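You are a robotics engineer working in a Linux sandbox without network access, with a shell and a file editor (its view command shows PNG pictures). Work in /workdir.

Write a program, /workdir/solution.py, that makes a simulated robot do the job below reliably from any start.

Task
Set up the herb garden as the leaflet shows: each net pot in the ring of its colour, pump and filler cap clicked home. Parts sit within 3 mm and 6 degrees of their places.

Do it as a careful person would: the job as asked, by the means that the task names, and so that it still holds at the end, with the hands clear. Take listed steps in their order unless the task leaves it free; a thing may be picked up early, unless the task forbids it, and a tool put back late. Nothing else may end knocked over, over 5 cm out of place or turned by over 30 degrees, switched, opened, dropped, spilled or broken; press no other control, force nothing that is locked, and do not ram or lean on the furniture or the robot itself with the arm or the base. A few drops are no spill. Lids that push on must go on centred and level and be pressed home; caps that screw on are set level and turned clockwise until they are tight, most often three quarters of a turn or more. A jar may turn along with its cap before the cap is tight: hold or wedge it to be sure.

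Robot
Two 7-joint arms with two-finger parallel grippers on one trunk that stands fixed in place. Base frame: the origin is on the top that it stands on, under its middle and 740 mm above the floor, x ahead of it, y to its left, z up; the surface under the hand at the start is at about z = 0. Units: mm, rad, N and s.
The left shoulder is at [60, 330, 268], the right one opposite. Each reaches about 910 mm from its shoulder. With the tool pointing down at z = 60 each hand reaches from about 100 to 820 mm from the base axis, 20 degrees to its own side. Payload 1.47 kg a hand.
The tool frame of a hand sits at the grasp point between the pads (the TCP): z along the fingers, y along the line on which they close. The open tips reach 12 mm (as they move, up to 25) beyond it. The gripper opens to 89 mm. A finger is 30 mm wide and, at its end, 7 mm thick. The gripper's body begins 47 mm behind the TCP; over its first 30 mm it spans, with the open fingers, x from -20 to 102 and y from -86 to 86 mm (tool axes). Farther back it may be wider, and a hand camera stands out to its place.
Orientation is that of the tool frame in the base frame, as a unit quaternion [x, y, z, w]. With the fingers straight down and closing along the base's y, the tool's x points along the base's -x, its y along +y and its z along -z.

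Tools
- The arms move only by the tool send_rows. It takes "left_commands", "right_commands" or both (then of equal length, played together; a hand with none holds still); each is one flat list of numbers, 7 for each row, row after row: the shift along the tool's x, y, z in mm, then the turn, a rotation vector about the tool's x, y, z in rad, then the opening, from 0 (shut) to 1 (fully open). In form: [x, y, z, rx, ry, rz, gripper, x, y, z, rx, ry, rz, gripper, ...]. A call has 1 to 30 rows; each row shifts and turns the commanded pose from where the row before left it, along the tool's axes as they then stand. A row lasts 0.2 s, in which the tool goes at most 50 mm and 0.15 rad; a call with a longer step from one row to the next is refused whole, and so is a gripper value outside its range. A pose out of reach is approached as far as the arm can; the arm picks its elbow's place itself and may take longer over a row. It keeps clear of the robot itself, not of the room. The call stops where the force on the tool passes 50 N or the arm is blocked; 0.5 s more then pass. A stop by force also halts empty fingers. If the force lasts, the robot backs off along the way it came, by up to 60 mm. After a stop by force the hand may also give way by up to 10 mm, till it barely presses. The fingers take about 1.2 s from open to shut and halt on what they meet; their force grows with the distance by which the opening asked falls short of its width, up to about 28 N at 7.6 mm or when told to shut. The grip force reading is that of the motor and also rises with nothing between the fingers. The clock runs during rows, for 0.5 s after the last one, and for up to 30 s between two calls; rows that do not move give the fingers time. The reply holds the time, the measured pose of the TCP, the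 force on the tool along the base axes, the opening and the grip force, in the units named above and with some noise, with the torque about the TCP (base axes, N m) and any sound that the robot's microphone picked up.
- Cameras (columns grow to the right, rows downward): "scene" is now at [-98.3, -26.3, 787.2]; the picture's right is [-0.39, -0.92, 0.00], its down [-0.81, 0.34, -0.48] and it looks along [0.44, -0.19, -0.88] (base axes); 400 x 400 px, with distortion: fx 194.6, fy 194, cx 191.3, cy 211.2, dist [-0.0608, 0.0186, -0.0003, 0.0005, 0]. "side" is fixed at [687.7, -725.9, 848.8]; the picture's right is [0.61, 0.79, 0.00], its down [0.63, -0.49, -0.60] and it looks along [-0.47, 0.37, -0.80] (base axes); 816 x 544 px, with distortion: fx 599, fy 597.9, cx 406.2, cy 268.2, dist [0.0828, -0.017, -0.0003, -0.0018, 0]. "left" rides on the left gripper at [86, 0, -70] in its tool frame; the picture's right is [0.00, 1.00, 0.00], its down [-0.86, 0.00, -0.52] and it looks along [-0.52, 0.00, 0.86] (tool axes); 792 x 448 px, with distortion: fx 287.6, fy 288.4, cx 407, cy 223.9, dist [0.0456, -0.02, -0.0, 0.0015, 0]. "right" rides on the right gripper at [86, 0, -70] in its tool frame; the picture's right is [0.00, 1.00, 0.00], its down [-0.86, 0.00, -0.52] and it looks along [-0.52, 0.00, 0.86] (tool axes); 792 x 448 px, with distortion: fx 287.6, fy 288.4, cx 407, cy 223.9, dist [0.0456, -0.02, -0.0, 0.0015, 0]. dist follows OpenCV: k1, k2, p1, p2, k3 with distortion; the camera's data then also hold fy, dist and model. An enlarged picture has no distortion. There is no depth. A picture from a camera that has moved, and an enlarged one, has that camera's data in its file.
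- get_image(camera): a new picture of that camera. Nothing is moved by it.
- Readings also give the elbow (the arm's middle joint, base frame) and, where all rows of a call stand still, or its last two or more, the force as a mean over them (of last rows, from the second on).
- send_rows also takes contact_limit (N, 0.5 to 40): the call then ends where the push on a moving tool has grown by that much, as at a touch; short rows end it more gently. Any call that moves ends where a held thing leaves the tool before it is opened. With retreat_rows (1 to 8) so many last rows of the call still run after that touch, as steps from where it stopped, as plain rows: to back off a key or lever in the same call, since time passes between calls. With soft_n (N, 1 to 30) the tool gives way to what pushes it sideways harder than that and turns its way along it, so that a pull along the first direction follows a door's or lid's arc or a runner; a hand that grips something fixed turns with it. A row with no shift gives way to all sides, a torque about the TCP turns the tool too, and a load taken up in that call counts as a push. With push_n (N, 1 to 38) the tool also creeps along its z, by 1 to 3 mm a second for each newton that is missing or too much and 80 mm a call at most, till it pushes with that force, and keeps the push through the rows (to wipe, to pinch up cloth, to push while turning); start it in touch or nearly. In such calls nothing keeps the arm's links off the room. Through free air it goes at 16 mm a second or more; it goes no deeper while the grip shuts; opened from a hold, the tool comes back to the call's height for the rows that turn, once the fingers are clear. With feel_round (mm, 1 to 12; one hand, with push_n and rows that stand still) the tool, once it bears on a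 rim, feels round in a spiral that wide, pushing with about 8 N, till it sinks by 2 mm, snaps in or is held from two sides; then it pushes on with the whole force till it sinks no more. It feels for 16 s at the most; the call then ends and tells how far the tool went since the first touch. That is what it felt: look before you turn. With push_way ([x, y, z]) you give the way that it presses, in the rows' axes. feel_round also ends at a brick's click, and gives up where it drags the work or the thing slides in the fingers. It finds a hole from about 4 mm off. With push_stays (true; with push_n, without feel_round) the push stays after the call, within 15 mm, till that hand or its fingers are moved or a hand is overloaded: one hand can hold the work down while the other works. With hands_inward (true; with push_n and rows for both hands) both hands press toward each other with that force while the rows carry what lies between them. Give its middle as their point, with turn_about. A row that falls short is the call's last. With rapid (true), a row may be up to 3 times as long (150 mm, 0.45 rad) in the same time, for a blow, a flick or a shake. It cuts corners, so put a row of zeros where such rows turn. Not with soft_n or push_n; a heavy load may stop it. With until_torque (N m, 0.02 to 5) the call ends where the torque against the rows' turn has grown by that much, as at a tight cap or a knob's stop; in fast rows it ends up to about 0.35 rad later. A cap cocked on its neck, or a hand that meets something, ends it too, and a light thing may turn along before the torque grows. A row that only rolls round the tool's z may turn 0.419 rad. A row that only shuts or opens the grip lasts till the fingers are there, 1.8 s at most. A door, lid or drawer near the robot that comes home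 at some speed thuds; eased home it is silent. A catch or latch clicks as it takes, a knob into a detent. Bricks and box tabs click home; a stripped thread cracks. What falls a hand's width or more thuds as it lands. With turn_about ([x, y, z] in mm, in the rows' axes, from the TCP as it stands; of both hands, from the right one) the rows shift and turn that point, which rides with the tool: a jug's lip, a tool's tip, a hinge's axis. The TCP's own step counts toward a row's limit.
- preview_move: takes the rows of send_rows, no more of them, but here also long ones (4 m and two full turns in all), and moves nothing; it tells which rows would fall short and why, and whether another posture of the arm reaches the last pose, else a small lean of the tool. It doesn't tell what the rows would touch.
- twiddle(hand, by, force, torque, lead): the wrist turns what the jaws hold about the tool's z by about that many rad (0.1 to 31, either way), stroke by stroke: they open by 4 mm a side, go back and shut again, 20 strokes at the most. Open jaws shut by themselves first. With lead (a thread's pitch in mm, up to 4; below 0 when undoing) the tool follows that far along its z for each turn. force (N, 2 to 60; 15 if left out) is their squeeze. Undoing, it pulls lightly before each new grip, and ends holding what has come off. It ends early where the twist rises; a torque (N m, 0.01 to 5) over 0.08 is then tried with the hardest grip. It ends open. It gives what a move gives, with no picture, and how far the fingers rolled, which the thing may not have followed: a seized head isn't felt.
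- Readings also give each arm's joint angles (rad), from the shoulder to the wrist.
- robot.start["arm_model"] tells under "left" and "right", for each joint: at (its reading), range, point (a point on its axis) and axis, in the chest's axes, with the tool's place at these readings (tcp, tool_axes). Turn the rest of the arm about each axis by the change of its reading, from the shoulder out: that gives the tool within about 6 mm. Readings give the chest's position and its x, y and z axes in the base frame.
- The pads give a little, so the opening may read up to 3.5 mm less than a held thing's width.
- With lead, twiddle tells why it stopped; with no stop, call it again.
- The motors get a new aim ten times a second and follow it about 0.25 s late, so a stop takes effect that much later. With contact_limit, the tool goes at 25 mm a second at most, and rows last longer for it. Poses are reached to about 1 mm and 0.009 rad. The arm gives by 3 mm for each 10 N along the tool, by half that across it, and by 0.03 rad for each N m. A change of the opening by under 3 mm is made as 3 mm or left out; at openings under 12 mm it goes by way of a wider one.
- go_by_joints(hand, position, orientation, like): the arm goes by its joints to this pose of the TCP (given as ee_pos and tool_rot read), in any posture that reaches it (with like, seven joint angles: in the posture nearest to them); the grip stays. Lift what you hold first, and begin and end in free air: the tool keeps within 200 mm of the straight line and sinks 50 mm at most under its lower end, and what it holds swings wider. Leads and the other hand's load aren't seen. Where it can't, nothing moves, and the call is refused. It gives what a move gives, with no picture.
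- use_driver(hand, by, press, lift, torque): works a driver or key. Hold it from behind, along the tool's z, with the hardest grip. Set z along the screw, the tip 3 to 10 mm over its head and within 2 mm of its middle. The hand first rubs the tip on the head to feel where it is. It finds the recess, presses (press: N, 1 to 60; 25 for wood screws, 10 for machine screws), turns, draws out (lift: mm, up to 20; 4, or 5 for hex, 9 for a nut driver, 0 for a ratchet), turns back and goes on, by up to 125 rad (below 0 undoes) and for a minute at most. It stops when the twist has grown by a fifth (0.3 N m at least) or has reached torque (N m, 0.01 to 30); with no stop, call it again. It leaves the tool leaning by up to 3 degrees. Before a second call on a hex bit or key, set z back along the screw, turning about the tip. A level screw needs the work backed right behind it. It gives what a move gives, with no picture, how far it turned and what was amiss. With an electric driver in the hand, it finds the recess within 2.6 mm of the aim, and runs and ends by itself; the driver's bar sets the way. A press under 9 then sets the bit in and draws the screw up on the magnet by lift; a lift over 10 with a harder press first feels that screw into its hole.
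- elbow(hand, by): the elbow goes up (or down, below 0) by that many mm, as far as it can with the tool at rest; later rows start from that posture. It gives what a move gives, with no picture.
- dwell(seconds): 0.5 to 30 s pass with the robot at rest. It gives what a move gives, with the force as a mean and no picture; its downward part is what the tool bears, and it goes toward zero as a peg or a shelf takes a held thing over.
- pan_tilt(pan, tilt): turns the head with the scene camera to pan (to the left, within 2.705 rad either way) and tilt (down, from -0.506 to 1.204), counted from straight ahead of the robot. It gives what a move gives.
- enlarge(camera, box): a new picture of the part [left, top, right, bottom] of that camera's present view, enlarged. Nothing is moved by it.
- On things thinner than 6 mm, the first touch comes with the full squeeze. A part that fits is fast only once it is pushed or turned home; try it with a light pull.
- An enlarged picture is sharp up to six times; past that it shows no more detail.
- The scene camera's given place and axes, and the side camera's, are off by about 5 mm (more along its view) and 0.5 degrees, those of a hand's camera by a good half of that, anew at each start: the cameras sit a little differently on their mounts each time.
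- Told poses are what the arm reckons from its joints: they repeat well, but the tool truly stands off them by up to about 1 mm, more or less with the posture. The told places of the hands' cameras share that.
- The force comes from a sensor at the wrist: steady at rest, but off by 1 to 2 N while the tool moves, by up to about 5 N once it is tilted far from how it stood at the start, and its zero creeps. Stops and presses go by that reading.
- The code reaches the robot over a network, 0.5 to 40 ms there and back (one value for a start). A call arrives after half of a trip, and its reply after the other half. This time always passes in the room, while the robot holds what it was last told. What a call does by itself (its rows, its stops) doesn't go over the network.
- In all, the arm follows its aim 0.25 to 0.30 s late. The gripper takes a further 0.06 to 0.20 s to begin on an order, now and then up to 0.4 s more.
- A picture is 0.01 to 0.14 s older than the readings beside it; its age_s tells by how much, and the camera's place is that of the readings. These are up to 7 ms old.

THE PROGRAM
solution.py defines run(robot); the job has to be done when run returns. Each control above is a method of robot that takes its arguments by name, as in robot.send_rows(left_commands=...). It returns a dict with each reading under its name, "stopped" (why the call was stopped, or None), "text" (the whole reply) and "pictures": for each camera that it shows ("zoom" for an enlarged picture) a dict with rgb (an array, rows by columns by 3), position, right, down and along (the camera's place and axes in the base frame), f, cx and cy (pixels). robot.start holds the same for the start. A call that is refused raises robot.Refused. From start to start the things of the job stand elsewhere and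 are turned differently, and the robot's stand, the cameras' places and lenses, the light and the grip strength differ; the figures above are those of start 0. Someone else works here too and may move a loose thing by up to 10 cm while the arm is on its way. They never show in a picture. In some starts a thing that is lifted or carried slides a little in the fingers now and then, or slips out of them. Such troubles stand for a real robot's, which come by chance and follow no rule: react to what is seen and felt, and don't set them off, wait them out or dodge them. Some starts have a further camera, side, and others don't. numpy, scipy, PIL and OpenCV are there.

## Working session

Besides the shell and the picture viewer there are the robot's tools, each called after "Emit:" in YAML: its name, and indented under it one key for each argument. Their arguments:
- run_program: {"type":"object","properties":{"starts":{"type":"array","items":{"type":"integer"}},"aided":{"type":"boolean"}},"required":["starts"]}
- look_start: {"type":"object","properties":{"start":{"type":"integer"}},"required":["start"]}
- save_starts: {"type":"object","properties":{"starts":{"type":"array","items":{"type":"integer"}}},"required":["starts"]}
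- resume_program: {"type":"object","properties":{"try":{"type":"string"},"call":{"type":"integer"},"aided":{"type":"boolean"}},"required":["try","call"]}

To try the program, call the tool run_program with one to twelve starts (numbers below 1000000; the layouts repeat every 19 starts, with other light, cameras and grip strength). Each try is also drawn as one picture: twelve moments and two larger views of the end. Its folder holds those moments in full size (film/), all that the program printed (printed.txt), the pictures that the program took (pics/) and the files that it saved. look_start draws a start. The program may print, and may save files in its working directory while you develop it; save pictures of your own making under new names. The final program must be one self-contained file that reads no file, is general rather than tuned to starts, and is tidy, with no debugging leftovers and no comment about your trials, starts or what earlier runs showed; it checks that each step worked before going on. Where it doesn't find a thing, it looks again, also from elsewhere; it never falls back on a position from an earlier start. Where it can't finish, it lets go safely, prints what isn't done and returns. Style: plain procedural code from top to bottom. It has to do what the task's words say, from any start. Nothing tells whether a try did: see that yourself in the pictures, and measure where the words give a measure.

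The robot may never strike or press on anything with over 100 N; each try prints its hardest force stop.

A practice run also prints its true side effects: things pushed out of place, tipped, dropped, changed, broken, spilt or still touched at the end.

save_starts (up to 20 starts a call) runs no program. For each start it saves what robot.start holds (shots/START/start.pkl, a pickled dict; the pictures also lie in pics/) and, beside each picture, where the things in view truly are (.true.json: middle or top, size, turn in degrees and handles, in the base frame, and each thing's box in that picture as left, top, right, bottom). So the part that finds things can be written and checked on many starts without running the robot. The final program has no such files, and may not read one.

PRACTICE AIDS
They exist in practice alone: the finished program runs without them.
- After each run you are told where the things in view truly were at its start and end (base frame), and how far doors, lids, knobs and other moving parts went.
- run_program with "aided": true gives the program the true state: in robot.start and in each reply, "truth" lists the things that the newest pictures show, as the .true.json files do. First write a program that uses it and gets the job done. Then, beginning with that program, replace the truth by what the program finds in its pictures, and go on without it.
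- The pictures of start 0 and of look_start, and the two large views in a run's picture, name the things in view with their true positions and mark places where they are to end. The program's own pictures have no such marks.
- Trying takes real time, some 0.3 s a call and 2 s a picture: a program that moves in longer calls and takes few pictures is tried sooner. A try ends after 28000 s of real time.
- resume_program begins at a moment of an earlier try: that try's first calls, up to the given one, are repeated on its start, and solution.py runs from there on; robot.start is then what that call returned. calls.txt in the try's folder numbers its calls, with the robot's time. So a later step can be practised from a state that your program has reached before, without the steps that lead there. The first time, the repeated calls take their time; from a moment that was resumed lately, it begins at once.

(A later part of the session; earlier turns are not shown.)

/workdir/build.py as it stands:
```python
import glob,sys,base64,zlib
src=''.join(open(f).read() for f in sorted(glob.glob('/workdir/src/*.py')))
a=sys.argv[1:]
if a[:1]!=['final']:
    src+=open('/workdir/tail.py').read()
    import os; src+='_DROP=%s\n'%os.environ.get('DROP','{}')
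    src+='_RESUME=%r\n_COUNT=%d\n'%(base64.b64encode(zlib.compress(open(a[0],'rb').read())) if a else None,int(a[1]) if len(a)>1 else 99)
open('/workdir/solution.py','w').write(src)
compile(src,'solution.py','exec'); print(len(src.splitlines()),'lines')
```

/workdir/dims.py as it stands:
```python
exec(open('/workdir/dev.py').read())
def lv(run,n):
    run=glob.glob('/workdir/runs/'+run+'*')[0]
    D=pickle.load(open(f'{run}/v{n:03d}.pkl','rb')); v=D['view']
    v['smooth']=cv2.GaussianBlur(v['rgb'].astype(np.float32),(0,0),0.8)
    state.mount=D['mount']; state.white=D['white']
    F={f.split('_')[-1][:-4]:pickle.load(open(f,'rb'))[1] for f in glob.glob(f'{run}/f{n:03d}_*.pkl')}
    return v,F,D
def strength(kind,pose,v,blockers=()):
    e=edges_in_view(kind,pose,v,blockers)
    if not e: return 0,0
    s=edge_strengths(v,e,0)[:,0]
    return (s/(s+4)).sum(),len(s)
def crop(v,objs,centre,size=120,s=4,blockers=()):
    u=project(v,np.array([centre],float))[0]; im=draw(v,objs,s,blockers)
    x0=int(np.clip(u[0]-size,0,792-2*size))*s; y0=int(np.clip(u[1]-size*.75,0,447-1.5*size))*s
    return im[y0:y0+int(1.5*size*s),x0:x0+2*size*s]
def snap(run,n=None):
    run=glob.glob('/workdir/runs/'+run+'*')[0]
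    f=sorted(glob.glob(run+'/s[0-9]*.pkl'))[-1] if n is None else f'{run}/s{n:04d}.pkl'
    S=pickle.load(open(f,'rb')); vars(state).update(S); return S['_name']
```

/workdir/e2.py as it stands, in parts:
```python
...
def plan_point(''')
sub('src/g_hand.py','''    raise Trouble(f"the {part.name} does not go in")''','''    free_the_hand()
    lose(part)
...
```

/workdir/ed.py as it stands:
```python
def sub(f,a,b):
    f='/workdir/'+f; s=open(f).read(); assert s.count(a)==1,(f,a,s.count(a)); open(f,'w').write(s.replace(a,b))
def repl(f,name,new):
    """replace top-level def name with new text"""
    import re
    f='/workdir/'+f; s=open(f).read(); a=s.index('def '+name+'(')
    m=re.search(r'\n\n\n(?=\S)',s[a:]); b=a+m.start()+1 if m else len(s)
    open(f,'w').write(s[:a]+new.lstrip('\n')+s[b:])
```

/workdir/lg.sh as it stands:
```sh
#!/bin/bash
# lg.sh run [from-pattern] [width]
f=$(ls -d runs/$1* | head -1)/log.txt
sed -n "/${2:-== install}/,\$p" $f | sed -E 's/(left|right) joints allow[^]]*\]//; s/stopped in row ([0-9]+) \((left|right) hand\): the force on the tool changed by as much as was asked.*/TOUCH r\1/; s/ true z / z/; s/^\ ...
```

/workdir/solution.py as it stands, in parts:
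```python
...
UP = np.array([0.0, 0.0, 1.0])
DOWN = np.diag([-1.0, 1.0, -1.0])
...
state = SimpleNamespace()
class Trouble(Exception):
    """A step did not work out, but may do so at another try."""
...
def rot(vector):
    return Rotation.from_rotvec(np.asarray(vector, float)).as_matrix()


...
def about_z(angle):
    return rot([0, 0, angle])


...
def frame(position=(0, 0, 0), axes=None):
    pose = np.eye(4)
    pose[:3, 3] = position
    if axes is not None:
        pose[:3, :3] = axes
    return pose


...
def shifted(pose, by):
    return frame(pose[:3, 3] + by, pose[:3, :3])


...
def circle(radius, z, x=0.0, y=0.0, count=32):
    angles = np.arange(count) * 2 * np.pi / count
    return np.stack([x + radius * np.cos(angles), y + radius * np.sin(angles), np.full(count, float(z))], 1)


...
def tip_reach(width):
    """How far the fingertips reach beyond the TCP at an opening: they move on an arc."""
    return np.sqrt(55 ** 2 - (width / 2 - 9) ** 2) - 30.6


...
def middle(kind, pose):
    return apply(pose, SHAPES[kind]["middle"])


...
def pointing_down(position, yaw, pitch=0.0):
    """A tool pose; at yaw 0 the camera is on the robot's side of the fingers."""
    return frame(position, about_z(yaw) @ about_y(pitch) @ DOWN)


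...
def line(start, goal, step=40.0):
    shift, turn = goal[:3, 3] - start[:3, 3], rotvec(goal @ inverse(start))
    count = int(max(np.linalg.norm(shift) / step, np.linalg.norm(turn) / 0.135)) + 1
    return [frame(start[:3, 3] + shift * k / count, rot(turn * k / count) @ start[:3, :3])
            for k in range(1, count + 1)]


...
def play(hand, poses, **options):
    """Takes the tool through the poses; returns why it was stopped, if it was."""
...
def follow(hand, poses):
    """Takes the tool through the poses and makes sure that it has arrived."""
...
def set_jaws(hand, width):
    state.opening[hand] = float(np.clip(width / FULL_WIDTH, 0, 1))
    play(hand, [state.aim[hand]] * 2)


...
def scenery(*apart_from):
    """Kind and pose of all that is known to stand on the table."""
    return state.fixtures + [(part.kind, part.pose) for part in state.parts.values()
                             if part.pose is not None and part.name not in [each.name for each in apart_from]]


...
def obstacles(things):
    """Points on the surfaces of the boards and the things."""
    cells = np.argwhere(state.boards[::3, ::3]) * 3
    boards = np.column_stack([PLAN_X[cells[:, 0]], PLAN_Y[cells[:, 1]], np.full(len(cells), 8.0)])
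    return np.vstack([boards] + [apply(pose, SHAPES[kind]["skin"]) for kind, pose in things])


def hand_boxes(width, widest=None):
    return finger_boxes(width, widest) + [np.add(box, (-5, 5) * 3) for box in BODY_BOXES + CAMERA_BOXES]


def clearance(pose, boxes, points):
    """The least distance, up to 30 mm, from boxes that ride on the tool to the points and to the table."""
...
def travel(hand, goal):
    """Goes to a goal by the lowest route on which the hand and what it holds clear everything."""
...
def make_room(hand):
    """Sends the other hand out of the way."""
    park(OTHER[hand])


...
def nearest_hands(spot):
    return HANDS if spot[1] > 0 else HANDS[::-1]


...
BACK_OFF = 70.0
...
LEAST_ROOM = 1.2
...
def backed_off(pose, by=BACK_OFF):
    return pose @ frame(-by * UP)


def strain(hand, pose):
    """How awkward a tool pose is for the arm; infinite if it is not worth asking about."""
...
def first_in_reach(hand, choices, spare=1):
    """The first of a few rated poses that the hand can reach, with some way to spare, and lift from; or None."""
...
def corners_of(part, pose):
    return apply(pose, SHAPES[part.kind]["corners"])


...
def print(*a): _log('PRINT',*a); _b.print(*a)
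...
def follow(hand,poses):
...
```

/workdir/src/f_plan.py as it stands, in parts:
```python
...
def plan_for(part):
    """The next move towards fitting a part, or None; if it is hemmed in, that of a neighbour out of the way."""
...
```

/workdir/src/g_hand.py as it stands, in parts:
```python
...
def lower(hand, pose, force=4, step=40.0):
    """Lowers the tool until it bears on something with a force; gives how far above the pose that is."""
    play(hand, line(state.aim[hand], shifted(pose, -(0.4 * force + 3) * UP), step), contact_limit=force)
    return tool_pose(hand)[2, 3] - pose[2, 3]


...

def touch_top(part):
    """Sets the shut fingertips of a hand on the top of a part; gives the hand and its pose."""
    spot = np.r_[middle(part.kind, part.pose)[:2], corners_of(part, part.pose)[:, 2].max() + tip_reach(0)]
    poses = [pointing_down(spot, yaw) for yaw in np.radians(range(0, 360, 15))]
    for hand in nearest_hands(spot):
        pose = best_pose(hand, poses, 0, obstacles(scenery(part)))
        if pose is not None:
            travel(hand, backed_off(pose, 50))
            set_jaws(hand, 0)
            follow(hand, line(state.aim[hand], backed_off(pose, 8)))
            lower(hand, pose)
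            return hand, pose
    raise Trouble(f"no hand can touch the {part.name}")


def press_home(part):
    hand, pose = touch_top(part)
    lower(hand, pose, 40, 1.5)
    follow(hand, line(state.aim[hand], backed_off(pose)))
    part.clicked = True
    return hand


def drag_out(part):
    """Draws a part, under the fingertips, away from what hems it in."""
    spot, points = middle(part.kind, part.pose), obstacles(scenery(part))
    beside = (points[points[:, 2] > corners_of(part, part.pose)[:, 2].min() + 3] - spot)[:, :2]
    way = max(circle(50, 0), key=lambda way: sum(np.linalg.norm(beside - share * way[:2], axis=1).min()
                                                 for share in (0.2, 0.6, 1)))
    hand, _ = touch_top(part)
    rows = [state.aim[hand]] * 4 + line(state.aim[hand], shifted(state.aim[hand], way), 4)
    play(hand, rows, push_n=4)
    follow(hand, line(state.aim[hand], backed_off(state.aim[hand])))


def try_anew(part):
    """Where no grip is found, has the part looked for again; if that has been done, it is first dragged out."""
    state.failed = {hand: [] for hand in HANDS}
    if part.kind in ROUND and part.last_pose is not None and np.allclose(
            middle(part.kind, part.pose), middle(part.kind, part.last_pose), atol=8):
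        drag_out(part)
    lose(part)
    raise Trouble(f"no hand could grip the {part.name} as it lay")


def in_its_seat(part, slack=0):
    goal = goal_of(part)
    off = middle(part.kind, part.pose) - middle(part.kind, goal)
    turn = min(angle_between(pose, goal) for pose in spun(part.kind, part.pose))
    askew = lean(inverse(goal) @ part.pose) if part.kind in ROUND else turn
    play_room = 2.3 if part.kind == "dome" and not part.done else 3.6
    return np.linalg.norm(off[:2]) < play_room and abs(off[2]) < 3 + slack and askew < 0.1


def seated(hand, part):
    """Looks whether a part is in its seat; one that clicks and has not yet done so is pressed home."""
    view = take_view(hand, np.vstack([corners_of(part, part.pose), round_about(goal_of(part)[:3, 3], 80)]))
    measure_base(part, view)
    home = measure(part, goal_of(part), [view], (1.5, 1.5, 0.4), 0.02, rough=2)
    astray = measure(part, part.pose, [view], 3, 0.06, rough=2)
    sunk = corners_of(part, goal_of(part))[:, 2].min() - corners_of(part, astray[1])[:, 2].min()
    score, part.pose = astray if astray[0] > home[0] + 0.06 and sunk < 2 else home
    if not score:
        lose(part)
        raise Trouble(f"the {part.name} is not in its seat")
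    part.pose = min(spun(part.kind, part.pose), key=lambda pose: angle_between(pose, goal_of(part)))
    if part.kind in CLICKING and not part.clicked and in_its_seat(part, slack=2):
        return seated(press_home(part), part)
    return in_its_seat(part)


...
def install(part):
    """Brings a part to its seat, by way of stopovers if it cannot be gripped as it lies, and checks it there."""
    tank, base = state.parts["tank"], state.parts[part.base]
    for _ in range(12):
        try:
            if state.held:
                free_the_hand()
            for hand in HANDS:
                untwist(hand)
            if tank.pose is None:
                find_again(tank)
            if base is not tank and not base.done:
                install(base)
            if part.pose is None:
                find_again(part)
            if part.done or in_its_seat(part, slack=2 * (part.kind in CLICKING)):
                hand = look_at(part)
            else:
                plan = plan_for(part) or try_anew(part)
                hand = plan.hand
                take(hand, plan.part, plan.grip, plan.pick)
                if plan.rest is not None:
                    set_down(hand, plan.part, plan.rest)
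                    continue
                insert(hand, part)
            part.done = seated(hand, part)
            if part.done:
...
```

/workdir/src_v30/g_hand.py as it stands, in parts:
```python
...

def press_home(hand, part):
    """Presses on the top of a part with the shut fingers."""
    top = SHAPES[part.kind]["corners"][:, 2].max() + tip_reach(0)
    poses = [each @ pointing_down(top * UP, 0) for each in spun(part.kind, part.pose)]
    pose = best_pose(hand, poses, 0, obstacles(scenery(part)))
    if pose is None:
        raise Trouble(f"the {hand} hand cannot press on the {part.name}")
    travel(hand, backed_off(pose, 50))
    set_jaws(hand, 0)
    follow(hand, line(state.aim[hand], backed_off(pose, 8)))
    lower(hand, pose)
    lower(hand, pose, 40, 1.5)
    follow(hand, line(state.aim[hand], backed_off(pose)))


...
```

```bash
cd /workdir; ./lg.sh 036_start17 | grep -v " m0.00 " | cut -c1-190 | head -50
```

```text
721 == install plug 2
723 joints left [378.6, -0.8, 336.8, -0.9] [1.902, -0.588, -0.838, 2.047, -0.421, 1.515, -0.483]
726 joints left [400.1, -0.7, 336.8, 0.0] [1.672, -0.421, -0.812, 1.99, -0.3, 1.456, 0.278]
730 search plug 2 [338.8, 86.9, 10.1] yaw 99.9 lean 83.0 5.5s
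732 joints left [350.8, -0.7, 188.5, -1.0] [1.819, -0.716, -1.014, 2.473, -0.646, 1.185, -0.449]
735 joints left [352.7, -0.7, 188.5, 0.0] [1.634, -0.562, -0.885, 2.485, -0.483, 1.089, 0.403]
739 search plug 2 [339.1, 87.2, 10.1] yaw 100.0 lean 83.3 5.2s
739 plan plug 2 [339.1, 87.2, 10.1] yaw 100.0 lean 83.3 -> NONE 4.5s
739 plan plug 2 [339.1, 87.2, 10.1] yaw 100.0 lean 83.3 -> NONE 4.1s
742 joints left [350.6, -0.7, 104.2, 0.7] [1.56, -0.298, -0.918, 2.627, -0.36, 0.735, 0.939]
743 jaws 0.0 -> 0.0 21.4
745 lower off [ 1.12 -0.51 -3.17] F [0.2, -0.2, 1.0] 
746 rows {'push_n': 4} pos [385.6, 103.4, 38.0] F [0.5, 0.2, -0.1] w 0.0 | 
747 PRINT no hand could grip the plug 2 as it lay
749 joints left [378.5, -0.8, 336.8, -0.9] [1.908, -0.599, -0.836, 2.053, -0.433, 1.518, -0.482]
752 joints left [400.0, -0.7, 336.8, 0.0] [1.662, -0.421, -0.803, 1.993, -0.298, 1.456, 0.278]
756 search plug 2 [338.7, 87.0, 10.1] yaw 99.9 lean 83.1 5.3s
758 joints left [350.7, -0.7, 188.5, -1.0] [1.824, -0.728, -1.019, 2.475, -0.654, 1.187, -0.45]
761 joints left [352.6, -0.7, 188.5, 0.0] [1.634, -0.564, -0.885, 2.485, -0.483, 1.089, 0.407]
765 search plug 2 [339.1, 87.1, 10.1] yaw 99.9 lean 82.8 4.9s
765 plan plug 2 [339.1, 87.1, 10.1] yaw 99.9 lean 82.8 -> NONE 4.3s
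765 plan plug 2 [339.1, 87.1, 10.1] yaw 99.9 lean 82.8 -> NONE 4.1s
768 joints left [350.7, -0.7, 104.6, 0.7] [1.546, -0.297, -0.904, 2.63, -0.356, 0.73, 0.934]
769 jaws 0.0 -> 0.0 21.4
771 lower off [ 0.52 -0.72 -3.51] F [0.3, 0.0, 0.7] 
772 rows {'push_n': 4} pos [385.1, 104.6, 36.7] F [0.6, 0.0, -0.4] w 0.0 | 
773 PRINT no hand could grip the plug 2 as it lay
775 joints left [378.6, -0.8, 336.8, -0.9] [1.902, -0.579, -0.836, 2.046, -0.424, 1.515, -0.483]
778 joints left [400.2, -0.7, 336.8, 0.0] [1.672, -0.415, -0.81, 1.988, -0.298, 1.459, 0.278]
782 search plug 2 [338.8, 86.7, 10.2] yaw 100.1 lean 83.7 5.7s
784 joints left [350.9, -0.7, 188.2, -1.0] [1.82, -0.712, -1.016, 2.47, -0.641, 1.187, -0.454]
787 joints left [352.8, -0.7, 188.2, 0.0] [1.618, -0.552, -0.869, 2.485, -0.473, 1.084, 0.401]
791 search plug 2 [339.2, 87.1, 10.2] yaw 100.1 lean 83.7 5.3s
791 plan plug 2 [339.2, 87.1, 10.2] yaw 100.1 lean 83.7 -> NONE 4.6s
791 plan plug 2 [339.2, 87.1, 10.2] yaw 100.1 lean 83.7 -> NONE 4.4s
794 joints left [350.8, -0.7, 103.9, 0.7] [1.527, -0.288, -0.887, 2.628, -0.332, 0.724, 0.911]
795 jaws 0.0 -> 0.0 21.2
797 lower off [ 0.06  0.04 -3.16] F [0.8, 0.2, -0.3] 
798 rows {'push_n': 4} pos [385.9, 105.2, 38.3] F [1.0, 0.4, -0.3] w 0.0 | 
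799 PRINT no hand could grip the plug 2 as it lay
801 joints left [378.7, -0.8, 336.8, -0.9] [1.869, -0.565, -0.822, 2.047, -0.4, 1.504, -0.504]
808 search plug 2 [338.9, 86.7, 10.1] yaw 100.1 lean 83.7 5.4s
810 joints left [350.9, -0.7, 188.2, -1.0] [1.796, -0.693, -1.0, 2.477, -0.625, 1.171, -0.471]
813 joints left [352.8, -0.7, 188.2, 0.0] [1.595, -0.534, -0.853, 2.485, -0.454, 1.077, 0.38]
817 search plug 2 [339.1, 86.8, 10.1] yaw 99.9 lean 83.0 5.2s
817 plan plug 2 [339.1, 86.8, 10.1] yaw 99.9 lean 83.0 -> NONE 4.6s
817 plan plug 2 [339.1, 86.8, 10.1] yaw 99.9 lean 83.0 -> NONE 4.3s
820 joints left [350.9, -0.7, 104.4, 0.7] [1.513, -0.284, -0.873, 2.628, -0.323, 0.726, 0.906]
821 jaws 0.0 -> 0.0 21.1
823 lower off [ 0.54 -0.13 -4.03] F [0.8, 0.0, 0.9] NOSTOP
```

```bash
cd /workdir; ./lg.sh 036_start17 | grep -E "search|lower|rows" | cut -c1-130 | awk 'NR>12' | head -40; python build.py /tmp/s.pkl 1; cat >> solution.py <<'E'

def _where(hand):
    r=state.robot.enlarge(camera=hand,box=[200,0,600,226]); T=r.get('truth'); T=T.get('things') if isinstance(T,dict) else T
    return [t['centre'] for t in T if 'plug' in t['name'] and t['centre'][2]<20]
def install(part):
    part.pose=part.last_pose; hand='left'; make_room(hand)
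    spot=np.r_[middle(part.kind,part.pose)[:2],corners_of(part,part.pose)[:,2].max()+tip_reach(0)]
    pose=pointing_down(spot,np.pi); travel(hand,backed_off(pose,50)); set_jaws(hand,0); follow(hand,line(state.aim[hand],backed_off(pose,6)))
    print('before',_where(hand),spot.round(1))
    play(hand,[state.aim[hand]]*5,push_n=3); print(state.reading['left_ee_pos'],state.reading['left_force'],_where(hand))
    for k in range(7):
        play(hand,line(state.aim[hand],shifted(state.aim[hand],(5,0,0)),2.6),push_n=3); print(state.reading['left_ee_pos'],state.reading['left_force'],_where(hand))
    follow(hand,line(state.aim[hand],backed_off(state.aim[hand]))); print('after',_where(hand))
E
```

```text
808 search plug 2 [338.9, 86.7, 10.1] yaw 100.1 lean 83.7 5.4s
817 search plug 2 [339.1, 86.8, 10.1] yaw 99.9 lean 83.0 5.2s
823 lower off [ 0.54 -0.13 -4.03] F [0.8, 0.0, 0.9] NOSTOP
824 rows {'push_n': 4} pos [385.5, 102.8, 36.3] F [0.5, 0.1, -0.2] w 0.0 | 
834 search plug 2 [339.0, 86.5, 10.1] yaw 100.1 lean 83.6 5.4s
843 search plug 2 [339.2, 87.0, 10.1] yaw 100.1 lean 83.6 5.2s
849 lower off [ 0.18 -0.6  -3.32] F [0.6, 0.2, -0.1] 
850 rows {'push_n': 4} pos [385.1, 105.0, 37.8] F [0.6, 0.5, -0.3] w 0.0 | 
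860 search plug 2 [339.0, 86.6, 10.2] yaw 100.1 lean 83.7 5.5s
869 search plug 2 [339.3, 86.7, 10.1] yaw 100.0 lean 83.5 5.5s
875 lower off [ 0.91  0.21 -3.53] F [0.1, 0.9, 2.5] 
876 rows {'push_n': 4} pos [385.4, 103.1, 37.8] F [0.8, 0.3, -0.2] w 0.0 | 
886 search plug 2 [338.9, 86.5, 10.2] yaw 100.1 lean 83.7 5.9s
895 search plug 2 [339.4, 86.9, 10.1] yaw 100.1 lean 83.6 5.8s
901 lower off [ 0.86 -0.04 -3.32] F [0.5, 0.3, 0.3] 
902 rows {'push_n': 4} pos [386.4, 102.8, 36.2] F [0.8, 0.3, -0.2] w 0.0 | 
912 search plug 2 [338.9, 86.5, 10.3] yaw 100.2 lean 83.9 5.9s
921 search plug 2 [339.3, 86.8, 10.1] yaw 100.1 lean 83.6 5.4s
927 lower off [ 0.29 -0.41 -3.19] F [0.9, 0.3, 0.1] 
928 rows {'push_n': 4} pos [385.9, 102.8, 38.1] F [0.5, 0.4, -0.2] w 0.0 | 
939 search plug 2 [338.8, 86.3, 10.2] yaw 100.1 lean 83.7 5.8s
948 search plug 2 [338.9, 86.7, 10.1] yaw 104.4 lean 82.7 5.6s
954 lower off [ 0.5   0.06 -4.06] F [0.5, 0.3, 0.1] NOSTOP
955 rows {'push_n': 4} pos [385.9, 102.9, 37.4] F [0.5, 0.3, -0.2] w 0.0 | 
965 search plug 2 [338.7, 86.5, 10.1] yaw 100.0 lean 83.2 5.6s
974 search plug 2 [339.1, 86.5, 10.1] yaw 100.0 lean 83.3 5.2s
980 lower off [ 0.14 -0.16 -3.81] F [0.7, 0.1, 1.1] NOSTOP
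981 rows {'push_n': 4} pos [385.6, 104.1, 37.1] F [0.9, 0.5, -0.1] w 0.0 | 
991 search plug 2 [338.9, 86.1, 10.4] yaw 100.2 lean 84.0 5.8s
1000 search plug 2 [339.0, 86.6, 10.1] yaw 100.1 lean 83.6 6.0s
1006 lower off [ 0.11  0.1  -3.26] F [0.9, 0.2, 0.5] 
1007 rows {'push_n': 4} pos [385.6, 102.8, 40.0] F [0.8, 0.4, -0.4] w 0.0 | 
1017 search plug 2 [342.7, 86.5, 10.3] yaw 100.3 lean 83.9 5.6s
1026 search plug 2 [342.4, 86.8, 10.1] yaw 65.0 lean 83.2 5.1s
1032 lower off [-0.19 -0.41 -3.73] F [0.8, 0.3, -0.1] 
1033 rows {'push_n': 4} pos [390.0, 104.1, 39.4] F [0.9, 0.2, 0.0] w 0.0 | 
1916 lines
```

Emit:
resume_program:
  try: "035_start17"
  call: 721
  aided: true

```text
start 17: the program ran to its end; ended at 1117 s after 23 calls; force stops 0; side effects: none; picture: runs/037_start17/film.png
truly, at the start (base frame, mm): red level float middle [303.0, -41.0, 43.0], turned 89.0 degrees; planting deck middle [221.0, 475.0, 32.0], turned -90.0 degrees; green net pot middle [119.0, -167.0, 22.0], turned -12.0 degrees; seed plug middle [345.0, -26.0, 35.0], turned -90.0 degrees; clear dome middle [280.0, -100.0, 26.0], turned -16.0 degrees; purple net pot middle [150.0, 243.0, 22.0], turned -102.0 degrees; seed plug middle [371.0, -94.0, 35.0], turned 163.0 degrees; clear dome middle [438.0, -205.0, 26.0], turned 0.0 degrees; yellow net pot middle [163.0, -244.0, 30.0], turned 38.0 degrees; seed plug middle [361.0, -149.0, 35.0], turned 19.0 degrees; clear dome middle [280.0, -189.0, 26.0], turned -1.0 degrees; orange net pot middle [123.0, -84.0, 17.0], turned -118.0 degrees; seed plug middle [404.0, -276.0, 35.0], turned 19.0 degrees; clear dome middle [270.0, -254.0, 26.0], turned -90.0 degrees; lamp post middle [417.0, 376.0, 93.0], turned -90.0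 degrees; grow lamp middle [414.0, 503.0, 27.0], turned -141.0 degrees
truly, at the end (base frame, mm): red level float middle [224.0, 268.0, 43.0], turned -150.0 degrees; planting deck middle [257.0, 169.0, 68.0], turned -90.0 degrees; green net pot middle [274.0, 253.0, 49.0], turned -53.0 degrees; seed plug middle [345.0, -26.0, 35.0], turned -90.0 degrees; clear dome middle [280.0, -100.0, 26.0], turned -16.0 degrees; purple net pot middle [275.0, 197.0, 49.0], turned -163.0 degrees; seed plug middle [341.0, 114.0, 13.0], turned -174.0 degrees; clear dome middle [438.0, -205.0, 26.0], turned 0.0 degrees; yellow net pot middle [275.0, 141.0, 49.0], turned 78.0 degrees; seed plug middle [274.0, 253.0, 57.0], turned 82.0 degrees; clear dome middle [280.0, -189.0, 26.0], turned -1.0 degrees; orange net pot middle [275.0, 84.0, 49.0], turned -170.0 degrees; seed plug middle [404.0, -276.0, 35.0], turned 19.0 degrees; clear dome middle [270.0, -254.0, 26.0], turned -90.0 degrees; lamp post middle [417.0, 376.0, 93.0], turned -90.0 degrees; grow lamp middle [414.0, 503.0, 27.0], turned -141.0 degrees
before [[336.0, 114.0, 13.0]] [336.1 113.8  54.2]
[335.7, 113.7, 53.7] [0.6, 0.0, 0.1] [[336.0, 114.0, 13.0]]
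[341.4, 114.1, 51.4] [-1.2, 1.2, 5.6] [[336.0, 114.0, 13.0]]
[347.0, 113.4, 50.5] [-0.4, 1.1, 4.5] [[336.0, 114.0, 12.0]]
[352.0, 113.0, 50.9] [0.1, 0.4, 3.6] [[338.0, 114.0, 13.0]]
[356.6, 113.2, 50.8] [1.0, 0.1, 2.6] [[340.0, 114.0, 13.0]]
[360.7, 113.3, 50.1] [0.6, 0.2, -0.1] [[341.0, 114.0, 13.0]]
[365.6, 113.6, 48.2] [0.5, -0.1, -0.1] [[341.0, 114.0, 13.0]]
[370.9, 113.2, 45.0] [0.5, 0.1, -0.2] [[341.0, 114.0, 13.0]]
after [[341.0, 114.0, 13.0]]
```

```bash
cd /workdir; python - <<'E'
from ed import sub,repl
f='src/g_hand.py'
repl(f,'touch_top','''def touch(part, tips):
    """Lowers the shut fingers onto a part, at the first place that they can get to; gives the hand and its pose.

    Each of the tips is a list of poses of the fingertips, any of which will do.
    """
    points = obstacles(scenery(part))
    for poses, hand in product(tips, nearest_hands(part.pose[:3, 3])):
        choices = [(strain(hand, pose), pose) for pose in (backed_off(tip, tip_reach(0)) for tip in poses)
                   if strain(hand, pose) < np.inf and clearance(pose, hand_boxes(0), points) > LEAST_ROOM]
        pose = first_in_reach(hand, sorted(choices, key=lambda each: each[0]))
        if pose is not None:
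            travel(hand, backed_off(pose, 70))
            set_jaws(hand, 0)
            follow(hand, line(state.aim[hand], backed_off(pose, 12)))
            play(hand, line(state.aim[hand], backed_off(pose, -4)), contact_limit=4)
            return hand, pose
    raise Trouble(f"no hand can touch the {part.name}")


def top_of(part):
    return np.r_[middle(part.kind, part.pose)[:2], corners_of(part, part.pose)[:, 2].max()]
''')
repl(f,'press_home','''def press_home(part):
    """Presses on the top of a part until it must have clicked; gives the hand."""
    hand, pose = touch(part, [[pointing_down(top_of(part), yaw) for yaw in np.radians(range(0, 360, 15))]])
    lower(hand, pose, 40, 1.5)
    follow(hand, line(state.aim[hand], backed_off(pose)))
    part.clicked = True
    return hand
''')
repl(f,'drag_out','''def rake_out(part):
    """Hooks the fingertips behind a part and draws it away from what hems it in."""
    points, foot = obstacles(scenery(part)), corners_of(part, part.pose)[:, 2].min()
    beside = (points[points[:, 2] > foot + 3] - top_of(part))[:, :2]
    way = max(circle(1, 0), key=lambda way: sum(np.linalg.norm(beside - far * way[:2], axis=1).min()
                                                for far in (10, 25, 40)))
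    across = np.arctan2(way[0], -way[1])
    hand, _ = touch(part, [[frame(top_of(part) - behind * way, rot(tilt * np.cross(UP, way)) @ about_z(yaw) @ DOWN)
                            for tilt in (0, 0.3, 0.55) for yaw in (across, across + np.pi)]
                           for behind in (24, 20, 16, 13, 10)])
    rows = [state.aim[hand]] * 5 + line(state.aim[hand], shifted(state.aim[hand], 45 * way), 3)
    play(hand, rows, push_n=4, push_way=list(-state.aim[hand][2, :3]))
    follow(hand, line(state.aim[hand], shifted(state.aim[hand], BACK_OFF * UP)))
''')
sub(f,'drag_out(part)','rake_out(part)')
sub(f,'it is first dragged out','it is first raked out')
E
python build.py /tmp/s.pkl 1; sed -i 's/for _ in range(12):/for _ in range(7):/' solution.py
```

```text
1928 lines
```

Emit:
resume_program:
  try: "035_start17"
  call: 721
  aided: true

```text
start 17: the program ran to its end; ended at 1126 s after 18 calls; force stops 0; side effects: none; picture: runs/038_start17/film.png
truly, at the start (base frame, mm): red level float middle [303.0, -41.0, 43.0], turned 89.0 degrees; planting deck middle [221.0, 475.0, 32.0], turned -90.0 degrees; green net pot middle [119.0, -167.0, 22.0], turned -12.0 degrees; seed plug middle [345.0, -26.0, 35.0], turned -90.0 degrees; clear dome middle [280.0, -100.0, 26.0], turned -16.0 degrees; purple net pot middle [150.0, 243.0, 22.0], turned -102.0 degrees; seed plug middle [371.0, -94.0, 35.0], turned 163.0 degrees; clear dome middle [438.0, -205.0, 26.0], turned 0.0 degrees; yellow net pot middle [163.0, -244.0, 30.0], turned 38.0 degrees; seed plug middle [361.0, -149.0, 35.0], turned 19.0 degrees; clear dome middle [280.0, -189.0, 26.0], turned -1.0 degrees; orange net pot middle [123.0, -84.0, 17.0], turned -118.0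 degrees; seed plug middle [404.0, -276.0, 35.0], turned 19.0 degrees; clear dome middle [270.0, -254.0, 26.0], turned -90.0 degrees; lamp post middle [417.0, 376.0, 93.0], turned -90.0 degrees; grow lamp middle [414.0, 503.0, 27.0], turned -141.0 degrees
truly, at the end (base frame, mm): red level float middle [224.0, 268.0, 43.0], turned -150.0 degrees; planting deck middle [257.0, 169.0, 68.0], turned -90.0 degrees; green net pot middle [274.0, 253.0, 49.0], turned -53.0 degrees; seed plug middle [345.0, -26.0, 35.0], turned -90.0 degrees; clear dome middle [280.0, -100.0, 26.0], turned -16.0 degrees; purple net pot middle [275.0, 197.0, 49.0], turned -163.0 degrees; seed plug middle [336.0, 114.0, 13.0], turned -175.0 degrees; clear dome middle [438.0, -205.0, 26.0], turned 0.0 degrees; yellow net pot middle [275.0, 141.0, 49.0], turned 78.0 degrees; seed plug middle [274.0, 253.0, 57.0], turned 82.0 degrees; clear dome middle [280.0, -189.0, 26.0], turned -1.0 degrees; orange net pot middle [275.0, 84.0, 49.0], turned -170.0 degrees; seed plug middle [404.0, -276.0, 35.0], turned 19.0 degrees; clear dome middle [270.0, -254.0, 26.0], turned -90.0 degrees; lamp post middle [417.0, 376.0, 93.0], turned -90.0 degrees; grow lamp middle [414.0, 503.0, 27.0], turned -141.0 degrees
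no hand can touch the plug 2
no hand can touch the plug 2
no hand can touch the plug 2
no hand can touch the plug 2
no hand can touch the plug 2
no hand can touch the plug 2
no hand can touch the plug 2
 g
    try: r=f(*a,**k)
           ~^^^^^^^^
  File "solution.py", line 1747, in install
    raise Hopeless(f"the {part.name} could not be fitted")
<run_path>.Hopeless: the plug 2 could not be fitted
```

```bash
cd /workdir; ./lg.sh 038_start17 | grep -v -E " m0.00 |joints" | cut -c1-170 | head -40
```

```text
721 == install plug 2
730 search plug 2 [338.9, 86.9, 10.1] yaw 100.1 lean 83.6 5.6s
739 search plug 2 [339.1, 87.1, 10.1] yaw 99.9 lean 83.1 5.0s
739 plan plug 2 [339.1, 87.1, 10.1] yaw 99.9 lean 83.1 -> NONE 4.3s
739 plan plug 2 [339.1, 87.1, 10.1] yaw 99.9 lean 83.1 -> NONE 4.0s
739 PRINT no hand can touch the plug 2
739 plan plug 2 [339.1, 87.1, 10.1] yaw 99.9 lean 83.1 -> NONE 4.3s
739 plan plug 2 [339.1, 87.1, 10.1] yaw 99.9 lean 83.1 -> NONE 4.1s
739 PRINT no hand can touch the plug 2
739 plan plug 2 [339.1, 87.1, 10.1] yaw 99.9 lean 83.1 -> NONE 4.2s
739 plan plug 2 [339.1, 87.1, 10.1] yaw 99.9 lean 83.1 -> NONE 3.9s
739 PRINT no hand can touch the plug 2
739 plan plug 2 [339.1, 87.1, 10.1] yaw 99.9 lean 83.1 -> NONE 4.2s
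739 plan plug 2 [339.1, 87.1, 10.1] yaw 99.9 lean 83.1 -> NONE 3.9s
739 PRINT no hand can touch the plug 2
739 plan plug 2 [339.1, 87.1, 10.1] yaw 99.9 lean 83.1 -> NONE 4.3s
739 plan plug 2 [339.1, 87.1, 10.1] yaw 99.9 lean 83.1 -> NONE 4.0s
739 PRINT no hand can touch the plug 2
739 plan plug 2 [339.1, 87.1, 10.1] yaw 99.9 lean 83.1 -> NONE 4.3s
739 plan plug 2 [339.1, 87.1, 10.1] yaw 99.9 lean 83.1 -> NONE 4.1s
739 PRINT no hand can touch the plug 2
739 plan plug 2 [339.1, 87.1, 10.1] yaw 99.9 lean 83.1 -> NONE 4.4s
739 plan plug 2 [339.1, 87.1, 10.1] yaw 99.9 lean 83.1 -> NONE 4.1s
739 PRINT no hand can touch the plug 2
739 Traceback (most recent call last):
  File "solution.py", line 1910, in run
    install(part)
    ~~~~~~~^^^^^^
  File "solution.py", line 1892, in install
    try: _install(part)
         ~~~~~~~~^^^^^^
  File "solution.py", line 1845, in g
    try: r=f(*a,**k)
           ~^^^^^^^^
  File "solution.py", line 1747, in install
    raise Hopeless(f"the {part.name} could not be fitted")
<run_path>.Hopeless: the plug 2 could not be fitted
```

```bash
cd /workdir; cat > t32.py <<'E'
exec(open('dims.py').read())
snap('035_start17',721); part=state.parts['plug 2']; part.pose=part.last_pose
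points, foot = obstacles(scenery(part)), corners_of(part, part.pose)[:, 2].min()
beside = (points[points[:, 2] > foot + 3] - top_of(part))[:, :2]
way = max(circle(1, 0), key=lambda way: sum(np.linalg.norm(beside - far * way[:2], axis=1).min() for far in (10, 25, 40)))
print(way,top_of(part),state.parts['tank'].pose[:3,3])
for way in (way,np.array([1.,0,0])):
  across = np.arctan2(way[0], -way[1])
  for behind in (16,13,10,7):
    print(behind,[(round(clearance(p,hand_boxes(0),points),1),round(strain('left',p),1)) for tilt in (0,.3,.55,.8) for yaw in (across,across+np.pi) for p in [backed_off(frame(top_of(part) - behind * way, rot(tilt * np.cross(UP, way)) @ about_z(yaw) @ DOWN),tip_reach(0))]])
E
python t32.py | sed 's/np.float64//g'
```

```text
[ 0.98078528 -0.19509032  0.        ] [336.12034816 113.83025913  30.5542678 ] [256.39612845 168.47953332  -0.24264799]
16 [((0.0), (0.4)), ((0.0), (1.3)), ((0.0), (0.4)), ((0.0), (1.3)), ((0.0), (0.4)), ((0.0), (1.3)), ((0.0), (0.4)), ((0.0), (1.2))]
13 [((0.0), (0.4)), ((0.0), (1.3)), ((0.0), (0.4)), ((0.0), (1.3)), ((0.0), (0.4)), ((0.0), (1.2)), ((0.0), (0.4)), ((0.0), (1.2))]
10 [((0.0), (0.4)), ((0.0), (1.3)), ((0.0), (0.4)), ((0.0), (1.3)), ((0.7), (0.4)), ((0.7), (1.2)), ((0.0), (0.4)), ((0.0), (1.2))]
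7 [((0.0), (0.4)), ((0.0), (1.3)), ((0.5), (0.4)), ((0.5), (1.2)), ((3.5), (0.4)), ((3.5), (1.2)), ((0.0), (0.4)), ((0.0), (1.2))]
16 [((0.0), (0.2)), ((0.0), (1.5)), ((0.0), (0.2)), ((0.0), (1.5)), ((0.0), (0.2)), ((0.0), (1.5)), ((0.0), (0.2)), ((0.0), (1.5))]
13 [((0.0), (0.2)), ((0.0), (1.5)), ((0.0), (0.2)), ((0.0), (1.5)), ((0.2), (0.2)), ((0.2), (1.5)), ((0.0), (0.3)), ((0.0), (1.5))]
10 [((0.0), (0.2)), ((0.0), (1.5)), ((0.0), (0.2)), ((0.0), (1.5)), ((2.1), (0.2)), ((2.1), (1.5)), ((0.0), (0.3)), ((0.0), (1.5))]
7 [((0.0), (0.2)), ((0.0), (1.5)), ((2.0), (0.2)), ((2.0), (1.5)), ((5.0), (0.3)), ((5.0), (1.5)), ((0.0), (0.3)), ((0.0), (1.5))]
```

```bash
cd /workdir; python - <<'E'
import re
from ed import sub,repl
old=open('src_v30/g_hand.py').read(); new=open('src/g_hand.py').read()
a=old.index('def press_home('); b=old.index('def in_its_seat(')
c=new.index('def touch('); d=new.index('def in_its_seat(')
open('src/g_hand.py','w').write(new[:c]+old[a:b]+new[d:])
f='src/g_hand.py'
sub(f,'''        return seated(press_home(part), part)
''','''        press_home(hand, part)
        part.clicked = True
        return seated(hand, part)
''')
sub(f,'plan = plan_for(part) or try_anew(part)','plan = plan_for(part)')
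E
cp src_v30/f_plan.py src/f_plan.py; diff src_v30/g_hand.py src/g_hand.py; python build.py
```

```text
35c35,36
<     score, pose = measure(part, part.pose, [view], (2.5, 2.5, 1), turn, rough=2)
---
>     score, pose = max((measure(part, guess, [view], (2.5, 2.5, 1), turn, rough=2)
>                        for guess in either_way_up(part, part.pose)), key=lambda each: each[0])
52,54c53,55
<     pick = part.pose @ grip.pose
<     if not jaw_gap(pick, grip.width, points)[1]:
<         raise Trouble(f"there is no room to grip the {part.name} so")
---
>     planned, pick = pick, part.pose @ grip.pose
>     if angle_between(pick, planned) > 0.5 or not jaw_gap(pick, grip.width, points)[1]:
>         raise Trouble(f"the {part.name} cannot be gripped as planned")
1890 lines
```

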